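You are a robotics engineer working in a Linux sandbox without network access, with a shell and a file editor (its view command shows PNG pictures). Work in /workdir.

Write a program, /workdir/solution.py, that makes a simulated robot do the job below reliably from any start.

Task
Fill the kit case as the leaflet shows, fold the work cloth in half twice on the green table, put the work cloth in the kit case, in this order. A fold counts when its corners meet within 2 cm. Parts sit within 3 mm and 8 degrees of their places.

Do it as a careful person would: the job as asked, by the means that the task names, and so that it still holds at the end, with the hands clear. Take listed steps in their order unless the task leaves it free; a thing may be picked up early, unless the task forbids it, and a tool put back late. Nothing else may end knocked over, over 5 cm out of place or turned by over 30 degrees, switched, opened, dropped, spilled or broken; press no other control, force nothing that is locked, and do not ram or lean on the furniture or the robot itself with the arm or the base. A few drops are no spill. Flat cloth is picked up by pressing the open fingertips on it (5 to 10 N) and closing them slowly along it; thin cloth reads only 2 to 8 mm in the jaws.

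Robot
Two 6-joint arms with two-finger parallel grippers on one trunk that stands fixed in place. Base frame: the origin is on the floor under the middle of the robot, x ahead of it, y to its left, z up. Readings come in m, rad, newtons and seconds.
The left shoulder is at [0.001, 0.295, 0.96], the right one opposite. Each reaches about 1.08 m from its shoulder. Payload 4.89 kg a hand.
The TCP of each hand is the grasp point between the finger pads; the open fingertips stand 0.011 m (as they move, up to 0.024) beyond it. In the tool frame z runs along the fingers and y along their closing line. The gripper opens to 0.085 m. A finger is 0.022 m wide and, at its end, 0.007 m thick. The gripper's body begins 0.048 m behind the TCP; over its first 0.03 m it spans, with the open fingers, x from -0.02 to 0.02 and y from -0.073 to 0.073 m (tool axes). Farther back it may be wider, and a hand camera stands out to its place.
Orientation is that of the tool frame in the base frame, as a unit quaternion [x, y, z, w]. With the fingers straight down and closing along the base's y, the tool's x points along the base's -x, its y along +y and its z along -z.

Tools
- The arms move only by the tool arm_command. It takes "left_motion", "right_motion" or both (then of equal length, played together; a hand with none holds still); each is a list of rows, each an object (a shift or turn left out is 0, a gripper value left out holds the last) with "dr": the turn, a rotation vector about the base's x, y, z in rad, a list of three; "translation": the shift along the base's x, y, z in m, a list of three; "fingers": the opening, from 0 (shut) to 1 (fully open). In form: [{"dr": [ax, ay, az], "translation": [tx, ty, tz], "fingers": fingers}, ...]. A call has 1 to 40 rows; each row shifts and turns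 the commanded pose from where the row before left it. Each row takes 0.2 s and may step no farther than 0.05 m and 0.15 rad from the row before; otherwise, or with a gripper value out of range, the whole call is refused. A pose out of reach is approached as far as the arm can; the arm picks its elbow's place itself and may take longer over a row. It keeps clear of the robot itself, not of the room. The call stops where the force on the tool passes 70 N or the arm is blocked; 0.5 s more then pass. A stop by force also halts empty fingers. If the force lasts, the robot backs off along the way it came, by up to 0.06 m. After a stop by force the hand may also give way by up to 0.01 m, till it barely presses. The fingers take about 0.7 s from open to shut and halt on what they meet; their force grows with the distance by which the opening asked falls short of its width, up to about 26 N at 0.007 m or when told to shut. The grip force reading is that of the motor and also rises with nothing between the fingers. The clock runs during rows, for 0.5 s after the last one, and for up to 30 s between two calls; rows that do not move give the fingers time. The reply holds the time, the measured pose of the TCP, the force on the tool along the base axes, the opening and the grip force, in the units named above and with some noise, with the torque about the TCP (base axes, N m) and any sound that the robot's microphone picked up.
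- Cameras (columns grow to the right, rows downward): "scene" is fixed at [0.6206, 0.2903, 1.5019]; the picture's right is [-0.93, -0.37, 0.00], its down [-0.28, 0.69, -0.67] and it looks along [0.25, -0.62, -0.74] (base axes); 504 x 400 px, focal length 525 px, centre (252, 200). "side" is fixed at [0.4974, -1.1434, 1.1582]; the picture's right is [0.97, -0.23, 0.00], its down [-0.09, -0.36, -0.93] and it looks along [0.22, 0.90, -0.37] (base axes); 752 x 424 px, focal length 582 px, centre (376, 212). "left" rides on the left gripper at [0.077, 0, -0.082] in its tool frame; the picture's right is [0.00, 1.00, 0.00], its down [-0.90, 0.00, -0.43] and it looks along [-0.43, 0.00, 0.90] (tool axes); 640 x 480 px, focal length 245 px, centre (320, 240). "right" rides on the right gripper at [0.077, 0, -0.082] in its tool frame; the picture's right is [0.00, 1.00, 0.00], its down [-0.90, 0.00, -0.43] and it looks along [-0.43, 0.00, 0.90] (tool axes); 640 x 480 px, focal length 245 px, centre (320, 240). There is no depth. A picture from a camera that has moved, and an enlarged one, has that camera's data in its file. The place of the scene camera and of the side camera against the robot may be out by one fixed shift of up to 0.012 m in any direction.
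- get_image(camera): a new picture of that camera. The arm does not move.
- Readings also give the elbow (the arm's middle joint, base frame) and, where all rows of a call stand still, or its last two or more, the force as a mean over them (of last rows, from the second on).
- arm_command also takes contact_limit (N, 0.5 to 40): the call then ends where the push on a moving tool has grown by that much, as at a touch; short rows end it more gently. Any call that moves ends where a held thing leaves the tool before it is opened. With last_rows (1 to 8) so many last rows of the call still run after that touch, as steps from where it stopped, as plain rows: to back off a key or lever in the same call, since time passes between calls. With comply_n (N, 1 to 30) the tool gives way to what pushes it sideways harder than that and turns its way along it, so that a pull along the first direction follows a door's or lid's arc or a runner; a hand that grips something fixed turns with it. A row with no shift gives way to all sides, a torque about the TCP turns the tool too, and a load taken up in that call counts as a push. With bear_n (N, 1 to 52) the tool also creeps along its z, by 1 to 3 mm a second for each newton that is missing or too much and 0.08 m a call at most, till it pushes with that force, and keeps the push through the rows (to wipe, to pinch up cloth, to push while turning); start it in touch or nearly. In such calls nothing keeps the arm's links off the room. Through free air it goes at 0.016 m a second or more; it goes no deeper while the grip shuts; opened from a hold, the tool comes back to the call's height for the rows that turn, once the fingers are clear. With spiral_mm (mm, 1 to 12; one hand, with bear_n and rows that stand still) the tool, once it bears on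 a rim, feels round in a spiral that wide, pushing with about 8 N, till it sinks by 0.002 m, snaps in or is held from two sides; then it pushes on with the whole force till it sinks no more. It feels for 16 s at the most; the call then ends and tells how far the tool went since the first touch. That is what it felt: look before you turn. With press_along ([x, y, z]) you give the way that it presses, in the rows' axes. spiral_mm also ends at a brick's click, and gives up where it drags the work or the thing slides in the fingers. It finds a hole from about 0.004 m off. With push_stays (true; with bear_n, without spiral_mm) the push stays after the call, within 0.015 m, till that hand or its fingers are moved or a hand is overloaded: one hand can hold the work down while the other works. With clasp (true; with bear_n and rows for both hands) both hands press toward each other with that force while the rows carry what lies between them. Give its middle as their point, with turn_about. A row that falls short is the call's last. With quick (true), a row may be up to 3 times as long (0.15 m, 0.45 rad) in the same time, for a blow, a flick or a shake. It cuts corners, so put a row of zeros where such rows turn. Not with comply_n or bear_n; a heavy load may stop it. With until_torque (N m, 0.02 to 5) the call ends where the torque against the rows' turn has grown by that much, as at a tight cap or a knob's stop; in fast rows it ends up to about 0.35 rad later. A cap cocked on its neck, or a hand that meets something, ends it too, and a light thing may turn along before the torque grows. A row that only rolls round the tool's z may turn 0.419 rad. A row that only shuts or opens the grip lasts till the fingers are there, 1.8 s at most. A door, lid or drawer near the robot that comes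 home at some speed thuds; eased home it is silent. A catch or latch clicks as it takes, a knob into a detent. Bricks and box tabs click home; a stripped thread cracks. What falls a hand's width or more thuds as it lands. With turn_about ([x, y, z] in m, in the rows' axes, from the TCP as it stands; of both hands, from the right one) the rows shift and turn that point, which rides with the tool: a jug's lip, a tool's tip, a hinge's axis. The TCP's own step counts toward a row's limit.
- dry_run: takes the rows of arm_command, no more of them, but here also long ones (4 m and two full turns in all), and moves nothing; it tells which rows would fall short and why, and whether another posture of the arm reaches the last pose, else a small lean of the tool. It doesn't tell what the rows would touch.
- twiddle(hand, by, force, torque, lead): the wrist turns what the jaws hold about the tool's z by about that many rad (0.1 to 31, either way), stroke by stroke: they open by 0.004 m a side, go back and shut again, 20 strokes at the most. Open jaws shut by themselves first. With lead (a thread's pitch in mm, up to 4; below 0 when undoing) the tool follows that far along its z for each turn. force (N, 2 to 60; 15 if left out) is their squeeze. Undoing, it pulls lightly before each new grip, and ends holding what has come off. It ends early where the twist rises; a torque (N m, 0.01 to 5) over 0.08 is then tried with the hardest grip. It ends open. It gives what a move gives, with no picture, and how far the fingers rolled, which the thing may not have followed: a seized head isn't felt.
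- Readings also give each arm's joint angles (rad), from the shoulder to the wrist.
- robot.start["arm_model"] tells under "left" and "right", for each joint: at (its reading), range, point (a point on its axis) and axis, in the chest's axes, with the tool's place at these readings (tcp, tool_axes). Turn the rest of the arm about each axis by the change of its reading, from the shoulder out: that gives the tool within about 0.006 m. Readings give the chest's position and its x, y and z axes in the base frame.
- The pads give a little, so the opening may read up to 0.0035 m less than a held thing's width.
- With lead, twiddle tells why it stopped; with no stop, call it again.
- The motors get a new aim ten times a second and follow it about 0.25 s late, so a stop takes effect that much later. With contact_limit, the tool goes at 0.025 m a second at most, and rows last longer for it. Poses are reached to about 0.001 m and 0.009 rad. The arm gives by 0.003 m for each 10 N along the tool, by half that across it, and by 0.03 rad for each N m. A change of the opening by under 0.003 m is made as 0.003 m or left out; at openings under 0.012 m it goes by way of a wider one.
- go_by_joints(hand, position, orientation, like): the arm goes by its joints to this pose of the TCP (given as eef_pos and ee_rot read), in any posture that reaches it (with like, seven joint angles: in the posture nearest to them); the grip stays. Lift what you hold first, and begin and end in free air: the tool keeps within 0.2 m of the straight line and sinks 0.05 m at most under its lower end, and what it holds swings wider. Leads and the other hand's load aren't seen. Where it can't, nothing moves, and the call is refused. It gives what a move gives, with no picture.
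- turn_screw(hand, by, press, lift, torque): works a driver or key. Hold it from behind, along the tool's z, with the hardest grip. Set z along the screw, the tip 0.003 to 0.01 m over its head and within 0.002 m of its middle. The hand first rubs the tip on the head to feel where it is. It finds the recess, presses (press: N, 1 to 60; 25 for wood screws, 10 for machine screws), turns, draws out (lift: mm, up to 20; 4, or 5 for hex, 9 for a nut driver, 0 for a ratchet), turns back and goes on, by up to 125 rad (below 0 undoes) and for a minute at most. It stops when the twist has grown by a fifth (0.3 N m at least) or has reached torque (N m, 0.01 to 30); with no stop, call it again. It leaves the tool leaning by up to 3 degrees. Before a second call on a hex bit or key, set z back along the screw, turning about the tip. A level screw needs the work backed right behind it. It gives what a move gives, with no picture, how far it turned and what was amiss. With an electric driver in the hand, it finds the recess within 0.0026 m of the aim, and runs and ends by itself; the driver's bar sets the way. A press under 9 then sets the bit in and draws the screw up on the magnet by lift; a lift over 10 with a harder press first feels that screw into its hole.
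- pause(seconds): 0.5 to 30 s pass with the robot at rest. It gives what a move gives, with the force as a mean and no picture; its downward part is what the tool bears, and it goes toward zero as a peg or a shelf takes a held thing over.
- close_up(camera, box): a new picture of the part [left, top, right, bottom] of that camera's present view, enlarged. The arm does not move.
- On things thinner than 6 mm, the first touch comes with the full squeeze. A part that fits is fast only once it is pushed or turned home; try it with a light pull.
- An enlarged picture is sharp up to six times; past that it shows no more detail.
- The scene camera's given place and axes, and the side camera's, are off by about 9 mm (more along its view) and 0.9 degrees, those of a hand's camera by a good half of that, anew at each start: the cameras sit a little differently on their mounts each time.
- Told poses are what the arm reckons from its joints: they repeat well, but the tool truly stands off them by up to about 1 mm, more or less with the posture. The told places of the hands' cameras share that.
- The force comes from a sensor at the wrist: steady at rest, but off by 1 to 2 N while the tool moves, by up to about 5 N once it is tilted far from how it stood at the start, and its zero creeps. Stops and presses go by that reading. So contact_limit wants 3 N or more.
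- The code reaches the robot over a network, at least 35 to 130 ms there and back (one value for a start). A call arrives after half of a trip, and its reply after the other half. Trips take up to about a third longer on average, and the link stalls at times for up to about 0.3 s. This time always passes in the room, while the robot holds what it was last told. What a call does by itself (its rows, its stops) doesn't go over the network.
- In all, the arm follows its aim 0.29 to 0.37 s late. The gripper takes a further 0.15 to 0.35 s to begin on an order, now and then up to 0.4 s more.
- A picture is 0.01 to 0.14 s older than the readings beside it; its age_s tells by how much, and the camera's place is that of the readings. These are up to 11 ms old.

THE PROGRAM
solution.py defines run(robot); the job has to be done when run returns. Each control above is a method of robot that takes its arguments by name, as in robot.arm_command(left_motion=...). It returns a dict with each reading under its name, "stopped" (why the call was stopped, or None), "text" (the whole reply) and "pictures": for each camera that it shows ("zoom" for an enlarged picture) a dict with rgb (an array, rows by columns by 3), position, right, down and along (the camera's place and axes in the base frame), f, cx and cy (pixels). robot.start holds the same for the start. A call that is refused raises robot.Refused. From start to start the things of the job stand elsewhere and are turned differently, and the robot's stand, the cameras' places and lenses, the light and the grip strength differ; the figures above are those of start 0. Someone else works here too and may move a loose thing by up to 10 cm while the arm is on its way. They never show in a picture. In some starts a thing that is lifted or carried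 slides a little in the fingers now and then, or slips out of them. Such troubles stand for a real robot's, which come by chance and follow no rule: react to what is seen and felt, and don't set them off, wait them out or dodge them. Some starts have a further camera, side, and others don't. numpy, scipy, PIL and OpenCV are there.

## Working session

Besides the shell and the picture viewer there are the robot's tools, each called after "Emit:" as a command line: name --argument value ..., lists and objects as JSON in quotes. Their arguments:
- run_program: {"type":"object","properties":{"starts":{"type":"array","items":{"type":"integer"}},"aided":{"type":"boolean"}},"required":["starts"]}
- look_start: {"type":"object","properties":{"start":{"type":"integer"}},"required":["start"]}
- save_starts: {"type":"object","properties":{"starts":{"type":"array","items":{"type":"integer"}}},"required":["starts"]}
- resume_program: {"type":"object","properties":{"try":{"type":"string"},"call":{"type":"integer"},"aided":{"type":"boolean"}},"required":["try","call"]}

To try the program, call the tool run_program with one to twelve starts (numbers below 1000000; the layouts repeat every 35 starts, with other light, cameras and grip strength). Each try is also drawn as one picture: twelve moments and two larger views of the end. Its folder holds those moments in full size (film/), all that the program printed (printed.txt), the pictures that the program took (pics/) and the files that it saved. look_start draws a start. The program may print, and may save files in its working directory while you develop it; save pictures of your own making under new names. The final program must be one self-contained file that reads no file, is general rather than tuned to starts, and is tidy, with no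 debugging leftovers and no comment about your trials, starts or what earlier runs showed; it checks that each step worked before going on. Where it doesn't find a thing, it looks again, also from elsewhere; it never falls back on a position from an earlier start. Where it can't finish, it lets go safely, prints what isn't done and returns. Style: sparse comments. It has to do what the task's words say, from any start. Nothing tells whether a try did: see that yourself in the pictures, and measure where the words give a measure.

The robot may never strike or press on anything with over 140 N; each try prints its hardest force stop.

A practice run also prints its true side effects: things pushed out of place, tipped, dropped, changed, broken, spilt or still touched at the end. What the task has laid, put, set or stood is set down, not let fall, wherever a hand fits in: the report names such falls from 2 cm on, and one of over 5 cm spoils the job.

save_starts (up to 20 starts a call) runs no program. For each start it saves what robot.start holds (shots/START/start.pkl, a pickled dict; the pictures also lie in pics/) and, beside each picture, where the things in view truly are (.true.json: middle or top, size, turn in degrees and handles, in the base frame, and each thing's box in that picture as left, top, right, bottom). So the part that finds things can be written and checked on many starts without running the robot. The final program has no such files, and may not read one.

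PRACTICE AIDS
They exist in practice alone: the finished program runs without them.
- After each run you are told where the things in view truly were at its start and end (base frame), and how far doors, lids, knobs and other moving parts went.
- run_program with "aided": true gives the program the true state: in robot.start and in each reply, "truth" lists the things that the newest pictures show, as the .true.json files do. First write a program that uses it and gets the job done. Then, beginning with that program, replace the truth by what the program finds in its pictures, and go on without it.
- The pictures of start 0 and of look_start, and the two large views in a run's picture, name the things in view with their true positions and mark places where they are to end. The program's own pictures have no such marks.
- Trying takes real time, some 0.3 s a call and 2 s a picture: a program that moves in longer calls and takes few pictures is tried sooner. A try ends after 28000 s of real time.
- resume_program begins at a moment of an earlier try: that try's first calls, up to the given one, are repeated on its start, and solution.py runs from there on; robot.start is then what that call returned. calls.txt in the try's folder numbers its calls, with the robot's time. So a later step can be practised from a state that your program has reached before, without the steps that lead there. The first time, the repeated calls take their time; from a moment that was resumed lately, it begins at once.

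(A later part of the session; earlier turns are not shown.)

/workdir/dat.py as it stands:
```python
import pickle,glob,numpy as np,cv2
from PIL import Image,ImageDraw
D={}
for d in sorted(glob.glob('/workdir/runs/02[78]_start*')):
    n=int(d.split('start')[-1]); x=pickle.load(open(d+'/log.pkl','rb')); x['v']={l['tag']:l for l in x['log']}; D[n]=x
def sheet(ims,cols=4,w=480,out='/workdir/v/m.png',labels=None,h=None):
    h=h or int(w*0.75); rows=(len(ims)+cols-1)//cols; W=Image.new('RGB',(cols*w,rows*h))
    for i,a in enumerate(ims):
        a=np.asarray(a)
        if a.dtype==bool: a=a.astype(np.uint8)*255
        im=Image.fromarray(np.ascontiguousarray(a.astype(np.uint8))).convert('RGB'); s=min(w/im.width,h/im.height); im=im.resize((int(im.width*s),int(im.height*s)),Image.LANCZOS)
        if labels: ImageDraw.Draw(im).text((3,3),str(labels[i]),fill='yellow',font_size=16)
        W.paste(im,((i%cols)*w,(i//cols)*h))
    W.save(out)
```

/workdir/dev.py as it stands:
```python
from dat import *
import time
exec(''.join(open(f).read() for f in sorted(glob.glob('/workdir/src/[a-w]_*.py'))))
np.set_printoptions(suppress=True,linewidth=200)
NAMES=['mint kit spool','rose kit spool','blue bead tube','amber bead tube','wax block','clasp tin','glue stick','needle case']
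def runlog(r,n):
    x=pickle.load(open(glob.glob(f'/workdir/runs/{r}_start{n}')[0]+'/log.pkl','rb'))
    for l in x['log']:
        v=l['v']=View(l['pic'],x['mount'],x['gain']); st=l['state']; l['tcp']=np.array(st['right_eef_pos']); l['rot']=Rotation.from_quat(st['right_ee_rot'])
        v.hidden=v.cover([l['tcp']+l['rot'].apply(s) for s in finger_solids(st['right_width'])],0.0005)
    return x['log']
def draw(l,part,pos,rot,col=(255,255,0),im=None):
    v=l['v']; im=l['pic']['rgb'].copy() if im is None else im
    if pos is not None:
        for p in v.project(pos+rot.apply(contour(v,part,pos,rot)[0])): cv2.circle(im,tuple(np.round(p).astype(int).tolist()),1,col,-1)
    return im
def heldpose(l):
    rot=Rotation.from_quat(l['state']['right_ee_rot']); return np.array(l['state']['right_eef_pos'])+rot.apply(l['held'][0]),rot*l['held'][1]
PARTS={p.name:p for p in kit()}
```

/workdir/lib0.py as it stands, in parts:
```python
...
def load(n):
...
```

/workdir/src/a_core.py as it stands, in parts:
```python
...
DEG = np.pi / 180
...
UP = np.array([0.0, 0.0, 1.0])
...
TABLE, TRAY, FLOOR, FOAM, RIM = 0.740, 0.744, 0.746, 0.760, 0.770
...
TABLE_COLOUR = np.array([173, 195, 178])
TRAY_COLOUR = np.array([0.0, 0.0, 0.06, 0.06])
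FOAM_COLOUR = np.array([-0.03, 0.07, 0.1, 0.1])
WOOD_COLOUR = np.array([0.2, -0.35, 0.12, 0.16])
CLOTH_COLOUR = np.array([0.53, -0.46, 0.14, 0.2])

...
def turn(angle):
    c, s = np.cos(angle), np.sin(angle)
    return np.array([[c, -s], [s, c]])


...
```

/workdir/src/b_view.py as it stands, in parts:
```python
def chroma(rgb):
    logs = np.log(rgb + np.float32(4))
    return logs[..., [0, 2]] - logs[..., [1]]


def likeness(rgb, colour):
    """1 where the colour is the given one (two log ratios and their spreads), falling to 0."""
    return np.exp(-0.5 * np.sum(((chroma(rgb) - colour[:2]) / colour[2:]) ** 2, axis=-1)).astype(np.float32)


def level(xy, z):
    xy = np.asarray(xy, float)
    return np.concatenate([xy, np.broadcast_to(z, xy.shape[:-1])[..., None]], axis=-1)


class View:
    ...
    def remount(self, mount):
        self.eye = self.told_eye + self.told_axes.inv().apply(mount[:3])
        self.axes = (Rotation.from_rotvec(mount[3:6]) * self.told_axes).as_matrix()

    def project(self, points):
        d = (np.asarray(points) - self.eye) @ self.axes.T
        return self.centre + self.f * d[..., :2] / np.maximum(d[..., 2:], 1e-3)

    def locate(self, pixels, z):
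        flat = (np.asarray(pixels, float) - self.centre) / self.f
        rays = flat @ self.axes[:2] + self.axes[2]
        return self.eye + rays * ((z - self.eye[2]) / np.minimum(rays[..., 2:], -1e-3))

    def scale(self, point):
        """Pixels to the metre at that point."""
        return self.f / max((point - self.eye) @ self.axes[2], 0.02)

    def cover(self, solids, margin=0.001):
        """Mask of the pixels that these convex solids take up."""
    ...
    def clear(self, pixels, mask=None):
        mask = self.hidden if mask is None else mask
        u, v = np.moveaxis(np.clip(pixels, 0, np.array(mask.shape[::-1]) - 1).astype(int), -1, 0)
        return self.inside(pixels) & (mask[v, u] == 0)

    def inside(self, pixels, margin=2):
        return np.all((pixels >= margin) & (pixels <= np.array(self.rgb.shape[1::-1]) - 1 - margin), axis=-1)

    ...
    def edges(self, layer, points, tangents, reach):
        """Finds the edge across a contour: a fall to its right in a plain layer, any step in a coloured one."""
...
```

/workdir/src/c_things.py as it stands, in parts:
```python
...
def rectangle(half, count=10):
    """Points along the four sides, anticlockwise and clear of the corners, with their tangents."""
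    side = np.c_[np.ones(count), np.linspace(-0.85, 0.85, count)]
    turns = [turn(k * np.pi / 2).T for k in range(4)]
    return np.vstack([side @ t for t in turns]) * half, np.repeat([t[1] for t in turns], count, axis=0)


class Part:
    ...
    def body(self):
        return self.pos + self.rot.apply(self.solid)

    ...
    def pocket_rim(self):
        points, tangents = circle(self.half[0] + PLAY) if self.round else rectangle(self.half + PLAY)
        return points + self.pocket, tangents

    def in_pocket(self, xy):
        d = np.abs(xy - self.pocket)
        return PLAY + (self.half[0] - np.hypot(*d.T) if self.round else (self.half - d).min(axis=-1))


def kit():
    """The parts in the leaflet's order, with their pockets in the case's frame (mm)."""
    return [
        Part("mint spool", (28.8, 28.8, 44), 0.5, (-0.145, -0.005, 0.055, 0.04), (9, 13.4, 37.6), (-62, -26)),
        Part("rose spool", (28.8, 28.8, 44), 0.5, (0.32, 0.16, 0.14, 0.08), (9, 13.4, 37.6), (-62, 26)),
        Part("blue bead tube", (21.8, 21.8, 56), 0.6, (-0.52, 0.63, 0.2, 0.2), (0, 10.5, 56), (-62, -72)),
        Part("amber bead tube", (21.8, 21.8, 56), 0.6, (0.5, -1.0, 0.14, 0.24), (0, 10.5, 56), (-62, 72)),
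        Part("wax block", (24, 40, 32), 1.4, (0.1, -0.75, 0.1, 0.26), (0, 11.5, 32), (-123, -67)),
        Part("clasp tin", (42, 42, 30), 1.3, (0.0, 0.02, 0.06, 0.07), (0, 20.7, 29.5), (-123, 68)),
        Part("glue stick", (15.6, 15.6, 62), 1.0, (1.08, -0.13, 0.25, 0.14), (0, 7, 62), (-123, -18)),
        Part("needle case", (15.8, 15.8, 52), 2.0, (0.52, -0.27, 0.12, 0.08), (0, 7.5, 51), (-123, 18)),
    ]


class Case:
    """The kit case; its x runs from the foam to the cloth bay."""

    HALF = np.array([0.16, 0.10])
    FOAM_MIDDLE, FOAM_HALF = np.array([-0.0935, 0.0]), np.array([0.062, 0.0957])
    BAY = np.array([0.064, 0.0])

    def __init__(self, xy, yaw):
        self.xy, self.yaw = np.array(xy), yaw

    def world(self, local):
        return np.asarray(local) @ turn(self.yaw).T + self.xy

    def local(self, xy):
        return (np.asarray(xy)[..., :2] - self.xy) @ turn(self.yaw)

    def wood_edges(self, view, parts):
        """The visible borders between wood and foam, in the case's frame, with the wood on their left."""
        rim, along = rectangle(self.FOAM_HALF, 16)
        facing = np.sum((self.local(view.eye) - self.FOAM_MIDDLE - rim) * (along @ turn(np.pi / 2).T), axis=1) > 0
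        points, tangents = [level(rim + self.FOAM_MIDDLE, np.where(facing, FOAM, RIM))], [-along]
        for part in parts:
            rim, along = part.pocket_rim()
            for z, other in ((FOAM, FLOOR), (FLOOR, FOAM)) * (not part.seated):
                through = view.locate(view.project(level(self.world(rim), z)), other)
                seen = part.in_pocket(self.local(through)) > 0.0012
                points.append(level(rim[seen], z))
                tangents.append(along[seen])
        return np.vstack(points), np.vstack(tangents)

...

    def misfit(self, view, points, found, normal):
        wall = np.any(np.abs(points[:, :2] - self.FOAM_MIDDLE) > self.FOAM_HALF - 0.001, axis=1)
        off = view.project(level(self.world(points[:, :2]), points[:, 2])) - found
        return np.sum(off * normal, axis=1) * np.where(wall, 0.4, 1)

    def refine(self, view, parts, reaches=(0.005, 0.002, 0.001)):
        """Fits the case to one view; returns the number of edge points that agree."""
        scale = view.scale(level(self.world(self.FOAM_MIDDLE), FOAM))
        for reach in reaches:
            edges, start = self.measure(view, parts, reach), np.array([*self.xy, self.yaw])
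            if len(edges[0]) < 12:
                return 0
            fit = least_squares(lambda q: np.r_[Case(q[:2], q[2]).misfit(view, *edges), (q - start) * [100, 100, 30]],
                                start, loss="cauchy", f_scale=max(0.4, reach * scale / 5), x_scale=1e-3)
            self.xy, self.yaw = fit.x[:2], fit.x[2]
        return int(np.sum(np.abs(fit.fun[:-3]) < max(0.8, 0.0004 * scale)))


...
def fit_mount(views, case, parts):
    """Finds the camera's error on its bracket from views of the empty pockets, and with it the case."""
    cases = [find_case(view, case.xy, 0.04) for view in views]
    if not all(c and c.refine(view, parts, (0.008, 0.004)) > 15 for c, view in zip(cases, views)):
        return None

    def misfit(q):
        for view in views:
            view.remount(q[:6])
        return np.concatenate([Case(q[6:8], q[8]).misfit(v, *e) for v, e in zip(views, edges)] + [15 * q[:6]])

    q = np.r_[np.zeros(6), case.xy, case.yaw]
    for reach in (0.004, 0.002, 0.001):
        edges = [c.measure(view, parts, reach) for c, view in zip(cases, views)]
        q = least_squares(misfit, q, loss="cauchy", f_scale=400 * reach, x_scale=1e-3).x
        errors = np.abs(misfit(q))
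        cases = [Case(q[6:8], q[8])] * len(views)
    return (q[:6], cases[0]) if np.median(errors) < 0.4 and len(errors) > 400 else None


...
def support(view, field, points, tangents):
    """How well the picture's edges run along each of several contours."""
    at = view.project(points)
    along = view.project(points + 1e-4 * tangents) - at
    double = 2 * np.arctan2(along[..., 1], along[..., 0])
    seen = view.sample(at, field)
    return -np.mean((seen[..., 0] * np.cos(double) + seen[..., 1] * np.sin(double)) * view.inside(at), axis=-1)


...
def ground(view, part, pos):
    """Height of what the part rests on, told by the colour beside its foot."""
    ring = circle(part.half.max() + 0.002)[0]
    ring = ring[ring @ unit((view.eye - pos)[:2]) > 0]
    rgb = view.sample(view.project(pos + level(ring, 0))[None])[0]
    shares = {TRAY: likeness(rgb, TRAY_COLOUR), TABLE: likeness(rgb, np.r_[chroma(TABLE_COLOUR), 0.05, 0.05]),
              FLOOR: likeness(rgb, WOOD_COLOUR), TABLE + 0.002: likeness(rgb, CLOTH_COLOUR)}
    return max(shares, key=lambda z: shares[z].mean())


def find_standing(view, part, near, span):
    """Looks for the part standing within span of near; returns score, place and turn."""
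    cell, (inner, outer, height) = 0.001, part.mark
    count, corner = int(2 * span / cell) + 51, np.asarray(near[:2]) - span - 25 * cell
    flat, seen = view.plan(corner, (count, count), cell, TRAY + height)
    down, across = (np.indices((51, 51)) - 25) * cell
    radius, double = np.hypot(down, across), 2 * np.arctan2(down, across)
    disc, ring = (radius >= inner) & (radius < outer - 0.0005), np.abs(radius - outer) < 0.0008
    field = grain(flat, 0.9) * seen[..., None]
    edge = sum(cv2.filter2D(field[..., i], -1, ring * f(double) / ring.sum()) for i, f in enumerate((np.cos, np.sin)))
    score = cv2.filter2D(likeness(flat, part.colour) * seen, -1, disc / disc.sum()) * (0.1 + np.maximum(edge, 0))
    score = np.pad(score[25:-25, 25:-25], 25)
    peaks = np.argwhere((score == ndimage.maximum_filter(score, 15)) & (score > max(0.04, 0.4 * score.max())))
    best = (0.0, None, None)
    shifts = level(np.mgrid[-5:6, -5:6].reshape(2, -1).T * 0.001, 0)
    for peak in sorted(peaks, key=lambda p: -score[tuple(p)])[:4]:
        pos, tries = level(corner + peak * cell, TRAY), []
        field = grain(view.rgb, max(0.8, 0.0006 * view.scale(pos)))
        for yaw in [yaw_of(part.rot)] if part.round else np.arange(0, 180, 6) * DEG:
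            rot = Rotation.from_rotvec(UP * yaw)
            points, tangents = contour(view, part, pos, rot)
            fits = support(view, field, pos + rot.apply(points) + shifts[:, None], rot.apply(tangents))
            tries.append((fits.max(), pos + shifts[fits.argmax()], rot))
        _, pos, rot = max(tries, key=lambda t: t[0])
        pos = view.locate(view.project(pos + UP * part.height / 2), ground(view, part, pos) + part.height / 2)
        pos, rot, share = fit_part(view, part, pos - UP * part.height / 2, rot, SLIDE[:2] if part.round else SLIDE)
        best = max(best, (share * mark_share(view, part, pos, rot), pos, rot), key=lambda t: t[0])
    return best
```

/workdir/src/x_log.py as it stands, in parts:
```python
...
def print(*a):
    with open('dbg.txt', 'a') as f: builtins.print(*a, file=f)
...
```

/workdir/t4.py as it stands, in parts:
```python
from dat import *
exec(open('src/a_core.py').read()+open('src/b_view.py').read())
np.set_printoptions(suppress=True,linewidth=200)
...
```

View /workdir/v/m.png

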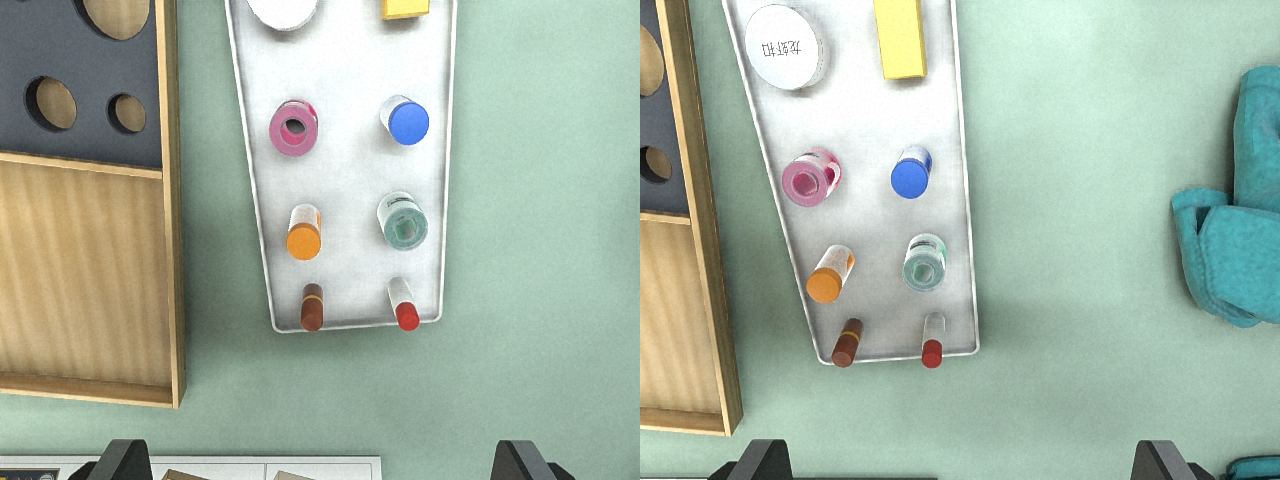

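```bash
cd /workdir && python3 - <<'E'
s=open('src/b_view.py').read()
a=s.index("def likeness("); b=s.index("def level(")
s=s[:a]+'''def likeness(rgb, colour):
    """1 at the colour (two log ratios, then the leeway in saturation and in hue), falling to 0."""
    off = (chroma(rgb) - np.float32(colour[:2])) @ np.float32(turn(np.arctan2(colour[1], colour[0])) / colour[2:])
    return np.exp(-np.sum(off ** 2, axis=-1) ** 2 / 8)


'''+s[b:]
open('src/b_view.py','w').write(s)

s=open('src/a_core.py').read()
s=s.replace("[0.0, 0.0, 0.06, 0.06]","[0.0, 0.0, 0.05, 0.05]").replace("[-0.03, 0.07, 0.1, 0.1]","[-0.03, 0.07, 0.08, 0.08]").replace("[0.2, -0.35, 0.12, 0.16]","[0.2, -0.37, 0.15, 0.07]").replace("[0.53, -0.46, 0.14, 0.2]","[0.55, -0.48, 0.2, 0.085]")
open('src/a_core.py','w').write(s)

s=open('src/c_things.py').read()
for o,n in (("(0.32, 0.16, 0.14, 0.08)","(0.36, 0.17, 0.14, 0.06)"),("(-0.52, 0.63, 0.2, 0.2)","(-0.52, 0.63, 0.28, 0.15)"),("(0.5, -1.0, 0.14, 0.24)","(0.5, -1.0, 0.22, 0.1)"),
  ("(0.1, -0.75, 0.1, 0.26), (0, 11.5, 32)","(0.09, -0.75, 0.27, 0.06), (0, 11.5, 32)"),("(0.0, 0.02, 0.06, 0.07)","(0.0, 0.02, 0.06, 0.05)"),("(1.08, -0.13, 0.25, 0.14)","(1.08, -0.13, 0.28, 0.12)"),("(0.52, -0.27, 0.12, 0.08)","(0.52, -0.27, 0.13, 0.06)")):
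    assert o in s; s=s.replace(o,n)
s=s.replace("np.r_[chroma(TABLE_COLOUR), 0.05, 0.05]","np.r_[chroma(TABLE_COLOUR), 0.045, 0.04]")
s=s.replace("""    shifts = level(np.mgrid[-5:6, -5:6].reshape(2, -1).T * 0.001, 0)
""","""    far = 5 if part.round else 14
    shifts = level(np.mgrid[-far:far + 1, -far:far + 1].reshape(2, -1).T * 0.001, 0)
""")
s=s.replace("np.arange(0, 180, 6) * DEG","np.arange(0, 180, 7.5) * DEG")
s=s.replace("for peak in sorted(peaks, key=lambda p: -score[tuple(p)])[:4]:","for peak in sorted(peaks, key=lambda p: -score[tuple(p)])[:4 if part.round else 2]:")
s=s.replace("* view.inside(at), axis=-1)","* view.clear(at), axis=-1)")
# case edges: unsigned near fit with whole rims
a=s.index("    def wood_edges("); b=s.index("    def misfit(")
s=s[:a]+'''    def borders(self, view, parts, wood_only):
        """The foam's visible borders in the case's frame, with the wood on their left."""
        rim, along = rectangle(self.FOAM_HALF, 16)
        facing = np.sum((self.local(view.eye) - self.FOAM_MIDDLE - rim) * (along @ turn(np.pi / 2).T), axis=1) > 0
        points, tangents = [level(rim + self.FOAM_MIDDLE, np.where(facing, FOAM, RIM))], [-along]
        for part in parts:
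            rim, along = part.pocket_rim()
            for z, other in ((FOAM, FLOOR), (FLOOR, FOAM)) * (not part.seated):
                depth = part.in_pocket(self.local(view.locate(view.project(level(self.world(rim), z)), other)))
                seen = depth > 0.0012 if wood_only or z == FLOOR else np.abs(depth + 0.0005) > 0.0017
                points.append(level(rim[seen], z))
                tangents.append(along[seen])
        return np.vstack(points), np.vstack(tangents)

    def measure(self, view, parts, reach):
        rough = reach > 0.0015
        points, tangents = self.borders(view, parts, rough)
        layer = (view.rgb[..., 0] - 0.7 * view.rgb[..., 2]) / 100 if rough else np.log(view.rgb + 20)
        pixels = max(2.0, reach * view.scale(level(self.world(self.FOAM_MIDDLE), FOAM)))
        found, normal, strength = view.edges(layer, level(self.world(points[:, :2]), points[:, 2]),
                                             level(tangents @ turn(self.yaw).T, 0), pixels)
        good = (strength > 0.02) & view.clear(found, view.cover([p.body() for p in parts if p.pos is not None], 0.0015))
        return points[good], found[good], normal[good]

'''+s[b:]
s=s.replace("reaches=(0.005, 0.002, 0.001)):\n        \"\"\"Fits the case","reaches=(0.005, 0.002, 0.0012, 0.0008)):\n        \"\"\"Fits the case")
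s=s.replace("for reach in (0.004, 0.002, 0.001):","for reach in (0.004, 0.002, 0.0008):")
open('src/c_things.py','w').write(s)
E
cat > t10.py <<'E'
from dev import *
for r,n in(('032',2),('032',5),('032',14),('032',18),('032',33)):
    L=runlog(r,n); parts=kit(); x=pickle.load(open(f'runs/{r}_start{n}/log.pkl','rb'))
    i=[k for k,l in enumerate(L) if l['tag']][0]; views=[l['v'] for l in L[i-6:i-1]]; c=Case(*L[i]['case'])
    for v in views: v.remount(np.zeros(6))
    mo,c=fit_mount(views,c,parts); print(n,((mo-x['mount'])*[1e3,1e3,1e3,57,57,57]).round(2),[c.refine(v,parts,(0.0008,)) for v in views])
    seen=set(); out=[]
    for l in L:
        if l['tag'].startswith('pick'):
            k=list(PARTS).index(l['tag'][5:]); t=l['T'][NAMES[k]]
            if k==4 and l['state']['right_width']<0.06:
                s,pos,rot=find_standing(l['v'],parts[k],np.array(t['centre'])+0.004,0.03); out.append(('wax',round(s,2),((pos[:2]-t['centre'][:2])*1e3).round(1).tolist()))
        if l['tag'].startswith('place') and l['tag'] not in seen:
            seen.add(l['tag']); k=list(PARTS).index(l['tag'][6:]); T=l['T']['kit case']; tc=Case(T['centre'][:2],(T['yaw']+90)*DEG)
            for j,p in enumerate(parts):
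                p.seated=j<k; p.pos=level(tc.world(p.pocket),FLOOR) if j<k else None; p.rot=Rotation.from_rotvec(UP*tc.yaw)
            parts[k].pos,parts[k].rot=heldpose(l); es=[]
            for d in((0,0),(.0015,0),(0,-.0015)):
                c=Case(l['case'][0]+d,l['case'][1]); cnt=c.refine(l['v'],parts,(0.0025,0.0012,0.0008)); es.append(c.world(parts[k].pocket)-tc.world(parts[k].pocket))
            out.append((cnt,(es[0]*1e3).round(1).tolist(),round(np.ptp(es,axis=0).max()*1e3,1),round((c.yaw-tc.yaw)/DEG,1)))
    print('  ',str(out).replace('np.float64','').replace(', ',' '))
E
python3 t10.py
```

```text
2 [ 0.34  0.19 -0.16 -0.03  0.07 -0.01] [335, 370, 338, 368, 386]
   [(252 [1.0 -1.0] (0.0) (0.6)) (170 [0.4 -1.5] (0.0) (0.7)) (121 [1.6 -1.5] (0.0) (0.7)) (109 [0.8 -1.0] (0.0) (1.0)) ('wax' (0.41) [0.6 -0.4]) ('wax' (0.17) [-6.2 -1.1]) (32 [3.3 -0.6] (2.5) (-1.8)) (55 [1.0 -0.2] (0.3) (0.2)) (82 [0.6 -0.8] (0.0) (0.5)) (63 [0.3 -0.6] (0.0) (-0.2))]
5 [ 0.14  0.12 -0.08 -0.01  0.04 -0.02] [370, 416, 349, 347, 385]
   [(220 [-0.2 0.8] (0.0) (0.2)) (167 [0.1 0.8] (0.0) (0.3)) (120 [0.1 1.3] (0.0) (0.4)) (122 [-0.8 1.2] (0.0) (0.6)) ('wax' (0.3) [-0.1 0.9]) ('wax' (0.35) [-0.5 0.7]) ('wax' (0.24) [-14.6 1.0]) (64 [-0.5 1.7] (0.0) (0.5)) (58 [-0.3 0.8] (0.0) (-0.3)) (68 [-0.7 2.0] (2.0) (-0.4)) (39 [-0.7 0.1] (0.3) (0.7))]
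14 [ 0.19  0.19 -0.42 -0.04 -0.03  0.2 ] [392, 338, 344, 378, 132]
   [(250 [-2.2 -0.4] (0.0) (0.1)) (75 [-2.5 -1.0] (2.8) (-0.4)) (115 [-2.0 -0.8] (0.0) (-0.1)) (108 [-2.6 -1.5] (0.1) (-0.2)) ('wax' (0.3) [-2.0 -0.8]) ('wax' (0.34) [-1.8 -0.7]) ('wax' (0.17) [-16.8 -2.2]) (74 [-1.4 -0.1] (0.1) (-0.0))]
18 [ 0.08  0.06 -0.12  0.01  0.03 -0.02] [330, 345, 347, 350, 352]
   [(239 [0.9 0.7] (0.0) (-0.1)) (168 [0.8 1.6] (0.0) (-0.2)) (123 [-0.1 1.6] (2.6) (-0.2)) (123 [1.1 1.5] (0.0) (0.0)) ('wax' (0.47) [0.4 0.5]) ('wax' (0.3) [-13.8 0.1]) (59 [0.2 1.7] (0.0) (0.0)) (58 [0.9 -0.3] (0.0) (0.2)) (96 [1.2 1.0] (0.0) (0.1)) (62 [0.5 0.8] (0.0) (0.0))]
33 [ 0.05 -0.02 -0.02  0.02  0.05 -0.13] [410, 334, 333, 398, 115]
   [(239 [0.3 1.2] (0.0) (0.1)) (183 [0.5 1.0] (0.0) (-0.0)) (116 [0.3 0.8] (0.0) (-0.1)) (126 [0.9 0.3] (0.0) (-0.1)) ('wax' (0.41) [-0.1 0.9]) ('wax' (0.31) [0.1 0.9]) (83 [0.4 1.7] (0.0) (-0.1)) (50 [1.2 1.0] (0.2) (-0.2)) (89 [0.3 0.0] (0.0) (0.1)) (42 [0.0 4.9] (0.0) (0.2))]
```

```bash
cd /workdir && ls && ls src && wc -l src/*.py && cat mk.sh && cat src/a_core.py
```

```text
all.txt
an.py
base.py
cl.py
dat.py
dev.py
f0.py
gains.pkl
ids.py
lib0.py
m2.py
mk.sh
mont.py
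mounts.pkl
old
pics
rect.py
runs
shots
solution.py
src
start0
t1.py
t10.py
t2.py
t3.py
t4.py
t5.py
t6.py
t7.py
t8.py
t9.py
v
a_core.py
b_view.py
c_things.py
d_cell.py
e_kit.py
x_collect.py
x_kit.py
x_log.py
  151 src/a_core.py
  113 src/b_view.py
  262 src/c_things.py
   96 src/d_cell.py
  187 src/e_kit.py
   30 src/x_collect.py
   10 src/x_kit.py
   59 src/x_log.py
  908 total
#!/bin/sh
cd /workdir; cat src/[a-w]_*.py src/x_log.py src/x_$1.py > solution.py; python3 -c "import solution"
"""Fill the bracelet kit case, fold the work cloth twice and lay it in the case."""
import cv2
import numpy as np
from scipy import ndimage
from scipy.optimize import least_squares
from scipy.spatial.transform import Rotation

DEG = np.pi / 180
DOWN = Rotation.from_quat([0, 1, 0, 0])
UP = np.array([0.0, 0.0, 1.0])
TIP = 0.024
JAW = 0.085
CAMERA = np.array([0.077, 0.0, -0.082])
TABLE, TRAY, FLOOR, FOAM, RIM = 0.740, 0.744, 0.746, 0.760, 0.770
PLAY = 0.0007
SLIDE = np.eye(6)[[0, 1, 5]]
TABLE_COLOUR = np.array([173, 195, 178])
TRAY_COLOUR = np.array([0.0, 0.0, 0.05, 0.05])
FOAM_COLOUR = np.array([-0.03, 0.07, 0.08, 0.08])
WOOD_COLOUR = np.array([0.2, -0.37, 0.15, 0.07])
CLOTH_COLOUR = np.array([0.55, -0.48, 0.2, 0.085])


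class Trouble(Exception):
    """A step did not work."""


def unit(v):
    return np.asarray(v, float) / np.linalg.norm(v)


def wrap(angle, period=2 * np.pi):
    return (angle + period / 2) % period - period / 2


def turn(angle):
    c, s = np.cos(angle), np.sin(angle)
    return np.array([[c, -s], [s, c]])


def heading(angle):
    return np.array([np.cos(angle), np.sin(angle)])


def yaw_of(rot):
    ahead = rot.apply([1, 0, 0])
    return np.arctan2(ahead[1], ahead[0])


def tip_rise(width):
    """How far the fingertips draw back from their shut place at this opening."""
    return 0.013 * (width / JAW) ** 2


def pose(xy, z, yaw=0.0, roll=0.0, tilt=0.0):
    """Place of the shut fingertips; tilt is about the closing line, roll is across it."""
    return np.array([xy[0], xy[1], z, yaw, roll, tilt], float)


def attitude(p):
    return Rotation.from_euler("ZXY", [p[3], p[4], -p[5]]) * DOWN


def raised(p, dz):
    return p + [0, 0, dz, 0, 0, 0]


def stretch(hand, p):
    """Distance that upper arm and forearm have to span for this pose."""
    side = 1 if hand == "left" else -1
    z = attitude(p).apply(UP)
    d = p[:3] - 0.266 * z - [0.06, 0.42 * side, 0.96]
    azimuth = np.arctan2(d[1], d[0]) + side * np.arcsin(0.134 / np.hypot(d[0], d[1]))
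    normal = np.array([-np.sin(azimuth), np.cos(azimuth), 0])
    d = d - 0.1 * unit(np.cross(z, normal))
    return np.linalg.norm(d - normal * (d @ normal))


class Arms:
    """Moves both arms through poses and keeps the newest readings."""

    def __init__(self, robot):
        self.robot = robot
        self.state = robot.start

    def frame(self, hand="right"):
        return np.array(self.state[hand + "_eef_pos"]), Rotation.from_quat(self.state[hand + "_ee_rot"])

    def at(self, hand="right"):
        tcp, rot = self.frame(hand)
        yaw, roll, pitch = (rot * DOWN.inv()).as_euler("ZXY")
        return np.array([*(tcp + rot.apply(UP * TIP)), yaw, roll, -pitch])

    def width(self, hand="right"):
        return self.state[hand + "_width"]

    def force(self, hand="right"):
        return np.array(self.state[hand + "_contact_force"])

    def play(self, rows, **options):
        """Sends rows for one or both hands; returns why the motion was stopped, if it was."""
        for i in range(0, len(next(iter(rows.values()))), 40):
            motion = {hand + "_motion": r[i:i + 40] for hand, r in rows.items()}
            self.state = self.robot.arm_command(**motion, **options)
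            if self.state["stopped"]:
                return self.state["stopped"]
        return None

    def plan(self, paths, step=0.04, swing=0.12):
        now = {hand: self.at(hand) for hand in paths}
        rows = {hand: [] for hand in paths}
        for goals in zip(*paths.values()):
            spans = [goal - now[hand] for hand, goal in zip(paths, goals)]
            count = int(np.ceil(max(max(np.linalg.norm(s[:3]) / step, np.abs(s[3:]).sum() / swing) for s in spans)))
            count = max(count, 1)
            for hand, goal in zip(paths, goals):
                way = np.linspace(now[hand], goal, count + 1)
                rots = [attitude(p) for p in way]
                tcps = [p[:3] - r.apply(UP * TIP) for p, r in zip(way, rots)]
                rows[hand] += [{"translation": (tcps[i + 1] - tcps[i]).tolist(),
                                "dr": (rots[i + 1] * rots[i].inv()).as_rotvec().tolist()} for i in range(count)]
                now[hand] = goal
        return rows

    def move(self, right=None, left=None, step=0.04, swing=0.12, jaws=None, slack=0.012, **options):
        """Goes through the poses; unless a stop ends the move, the hands have to arrive."""
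        paths = {hand: np.atleast_2d(p) for hand, p in (("right", right), ("left", left)) if p is not None}
        rows = self.plan(paths, step, swing)
        if jaws is not None:
            for r in rows.values():
                r[0]["fingers"] = min(1.0, jaws / JAW)
        stop = self.play(rows, **options)
        if stop:
            return stop
        for hand, path in paths.items():
            if self.miss(hand, path[-1]) > slack:
                self.play(self.plan({hand: path[-1:]}, step, swing), **options)
            if self.miss(hand, path[-1]) > slack:
                raise Trouble(f"the {hand} arm did not reach {np.round(path[-1][:3], 3)}")
        return None

    def miss(self, hand, goal):
        error = self.at(hand) - goal
        return max(np.linalg.norm(error[:3]), 0.15 * np.abs(error[3:]).max())

    def rest(self, rows=2):
        return self.play({"right": [{"translation": [0, 0, 0]}] * rows})

    def grip(self, widths, hands=("right",), **options):
        rows = [{"fingers": float(np.clip(w / JAW, 0, 1))} for w in widths]
        return self.play({hand: rows for hand in hands}, **options)
```

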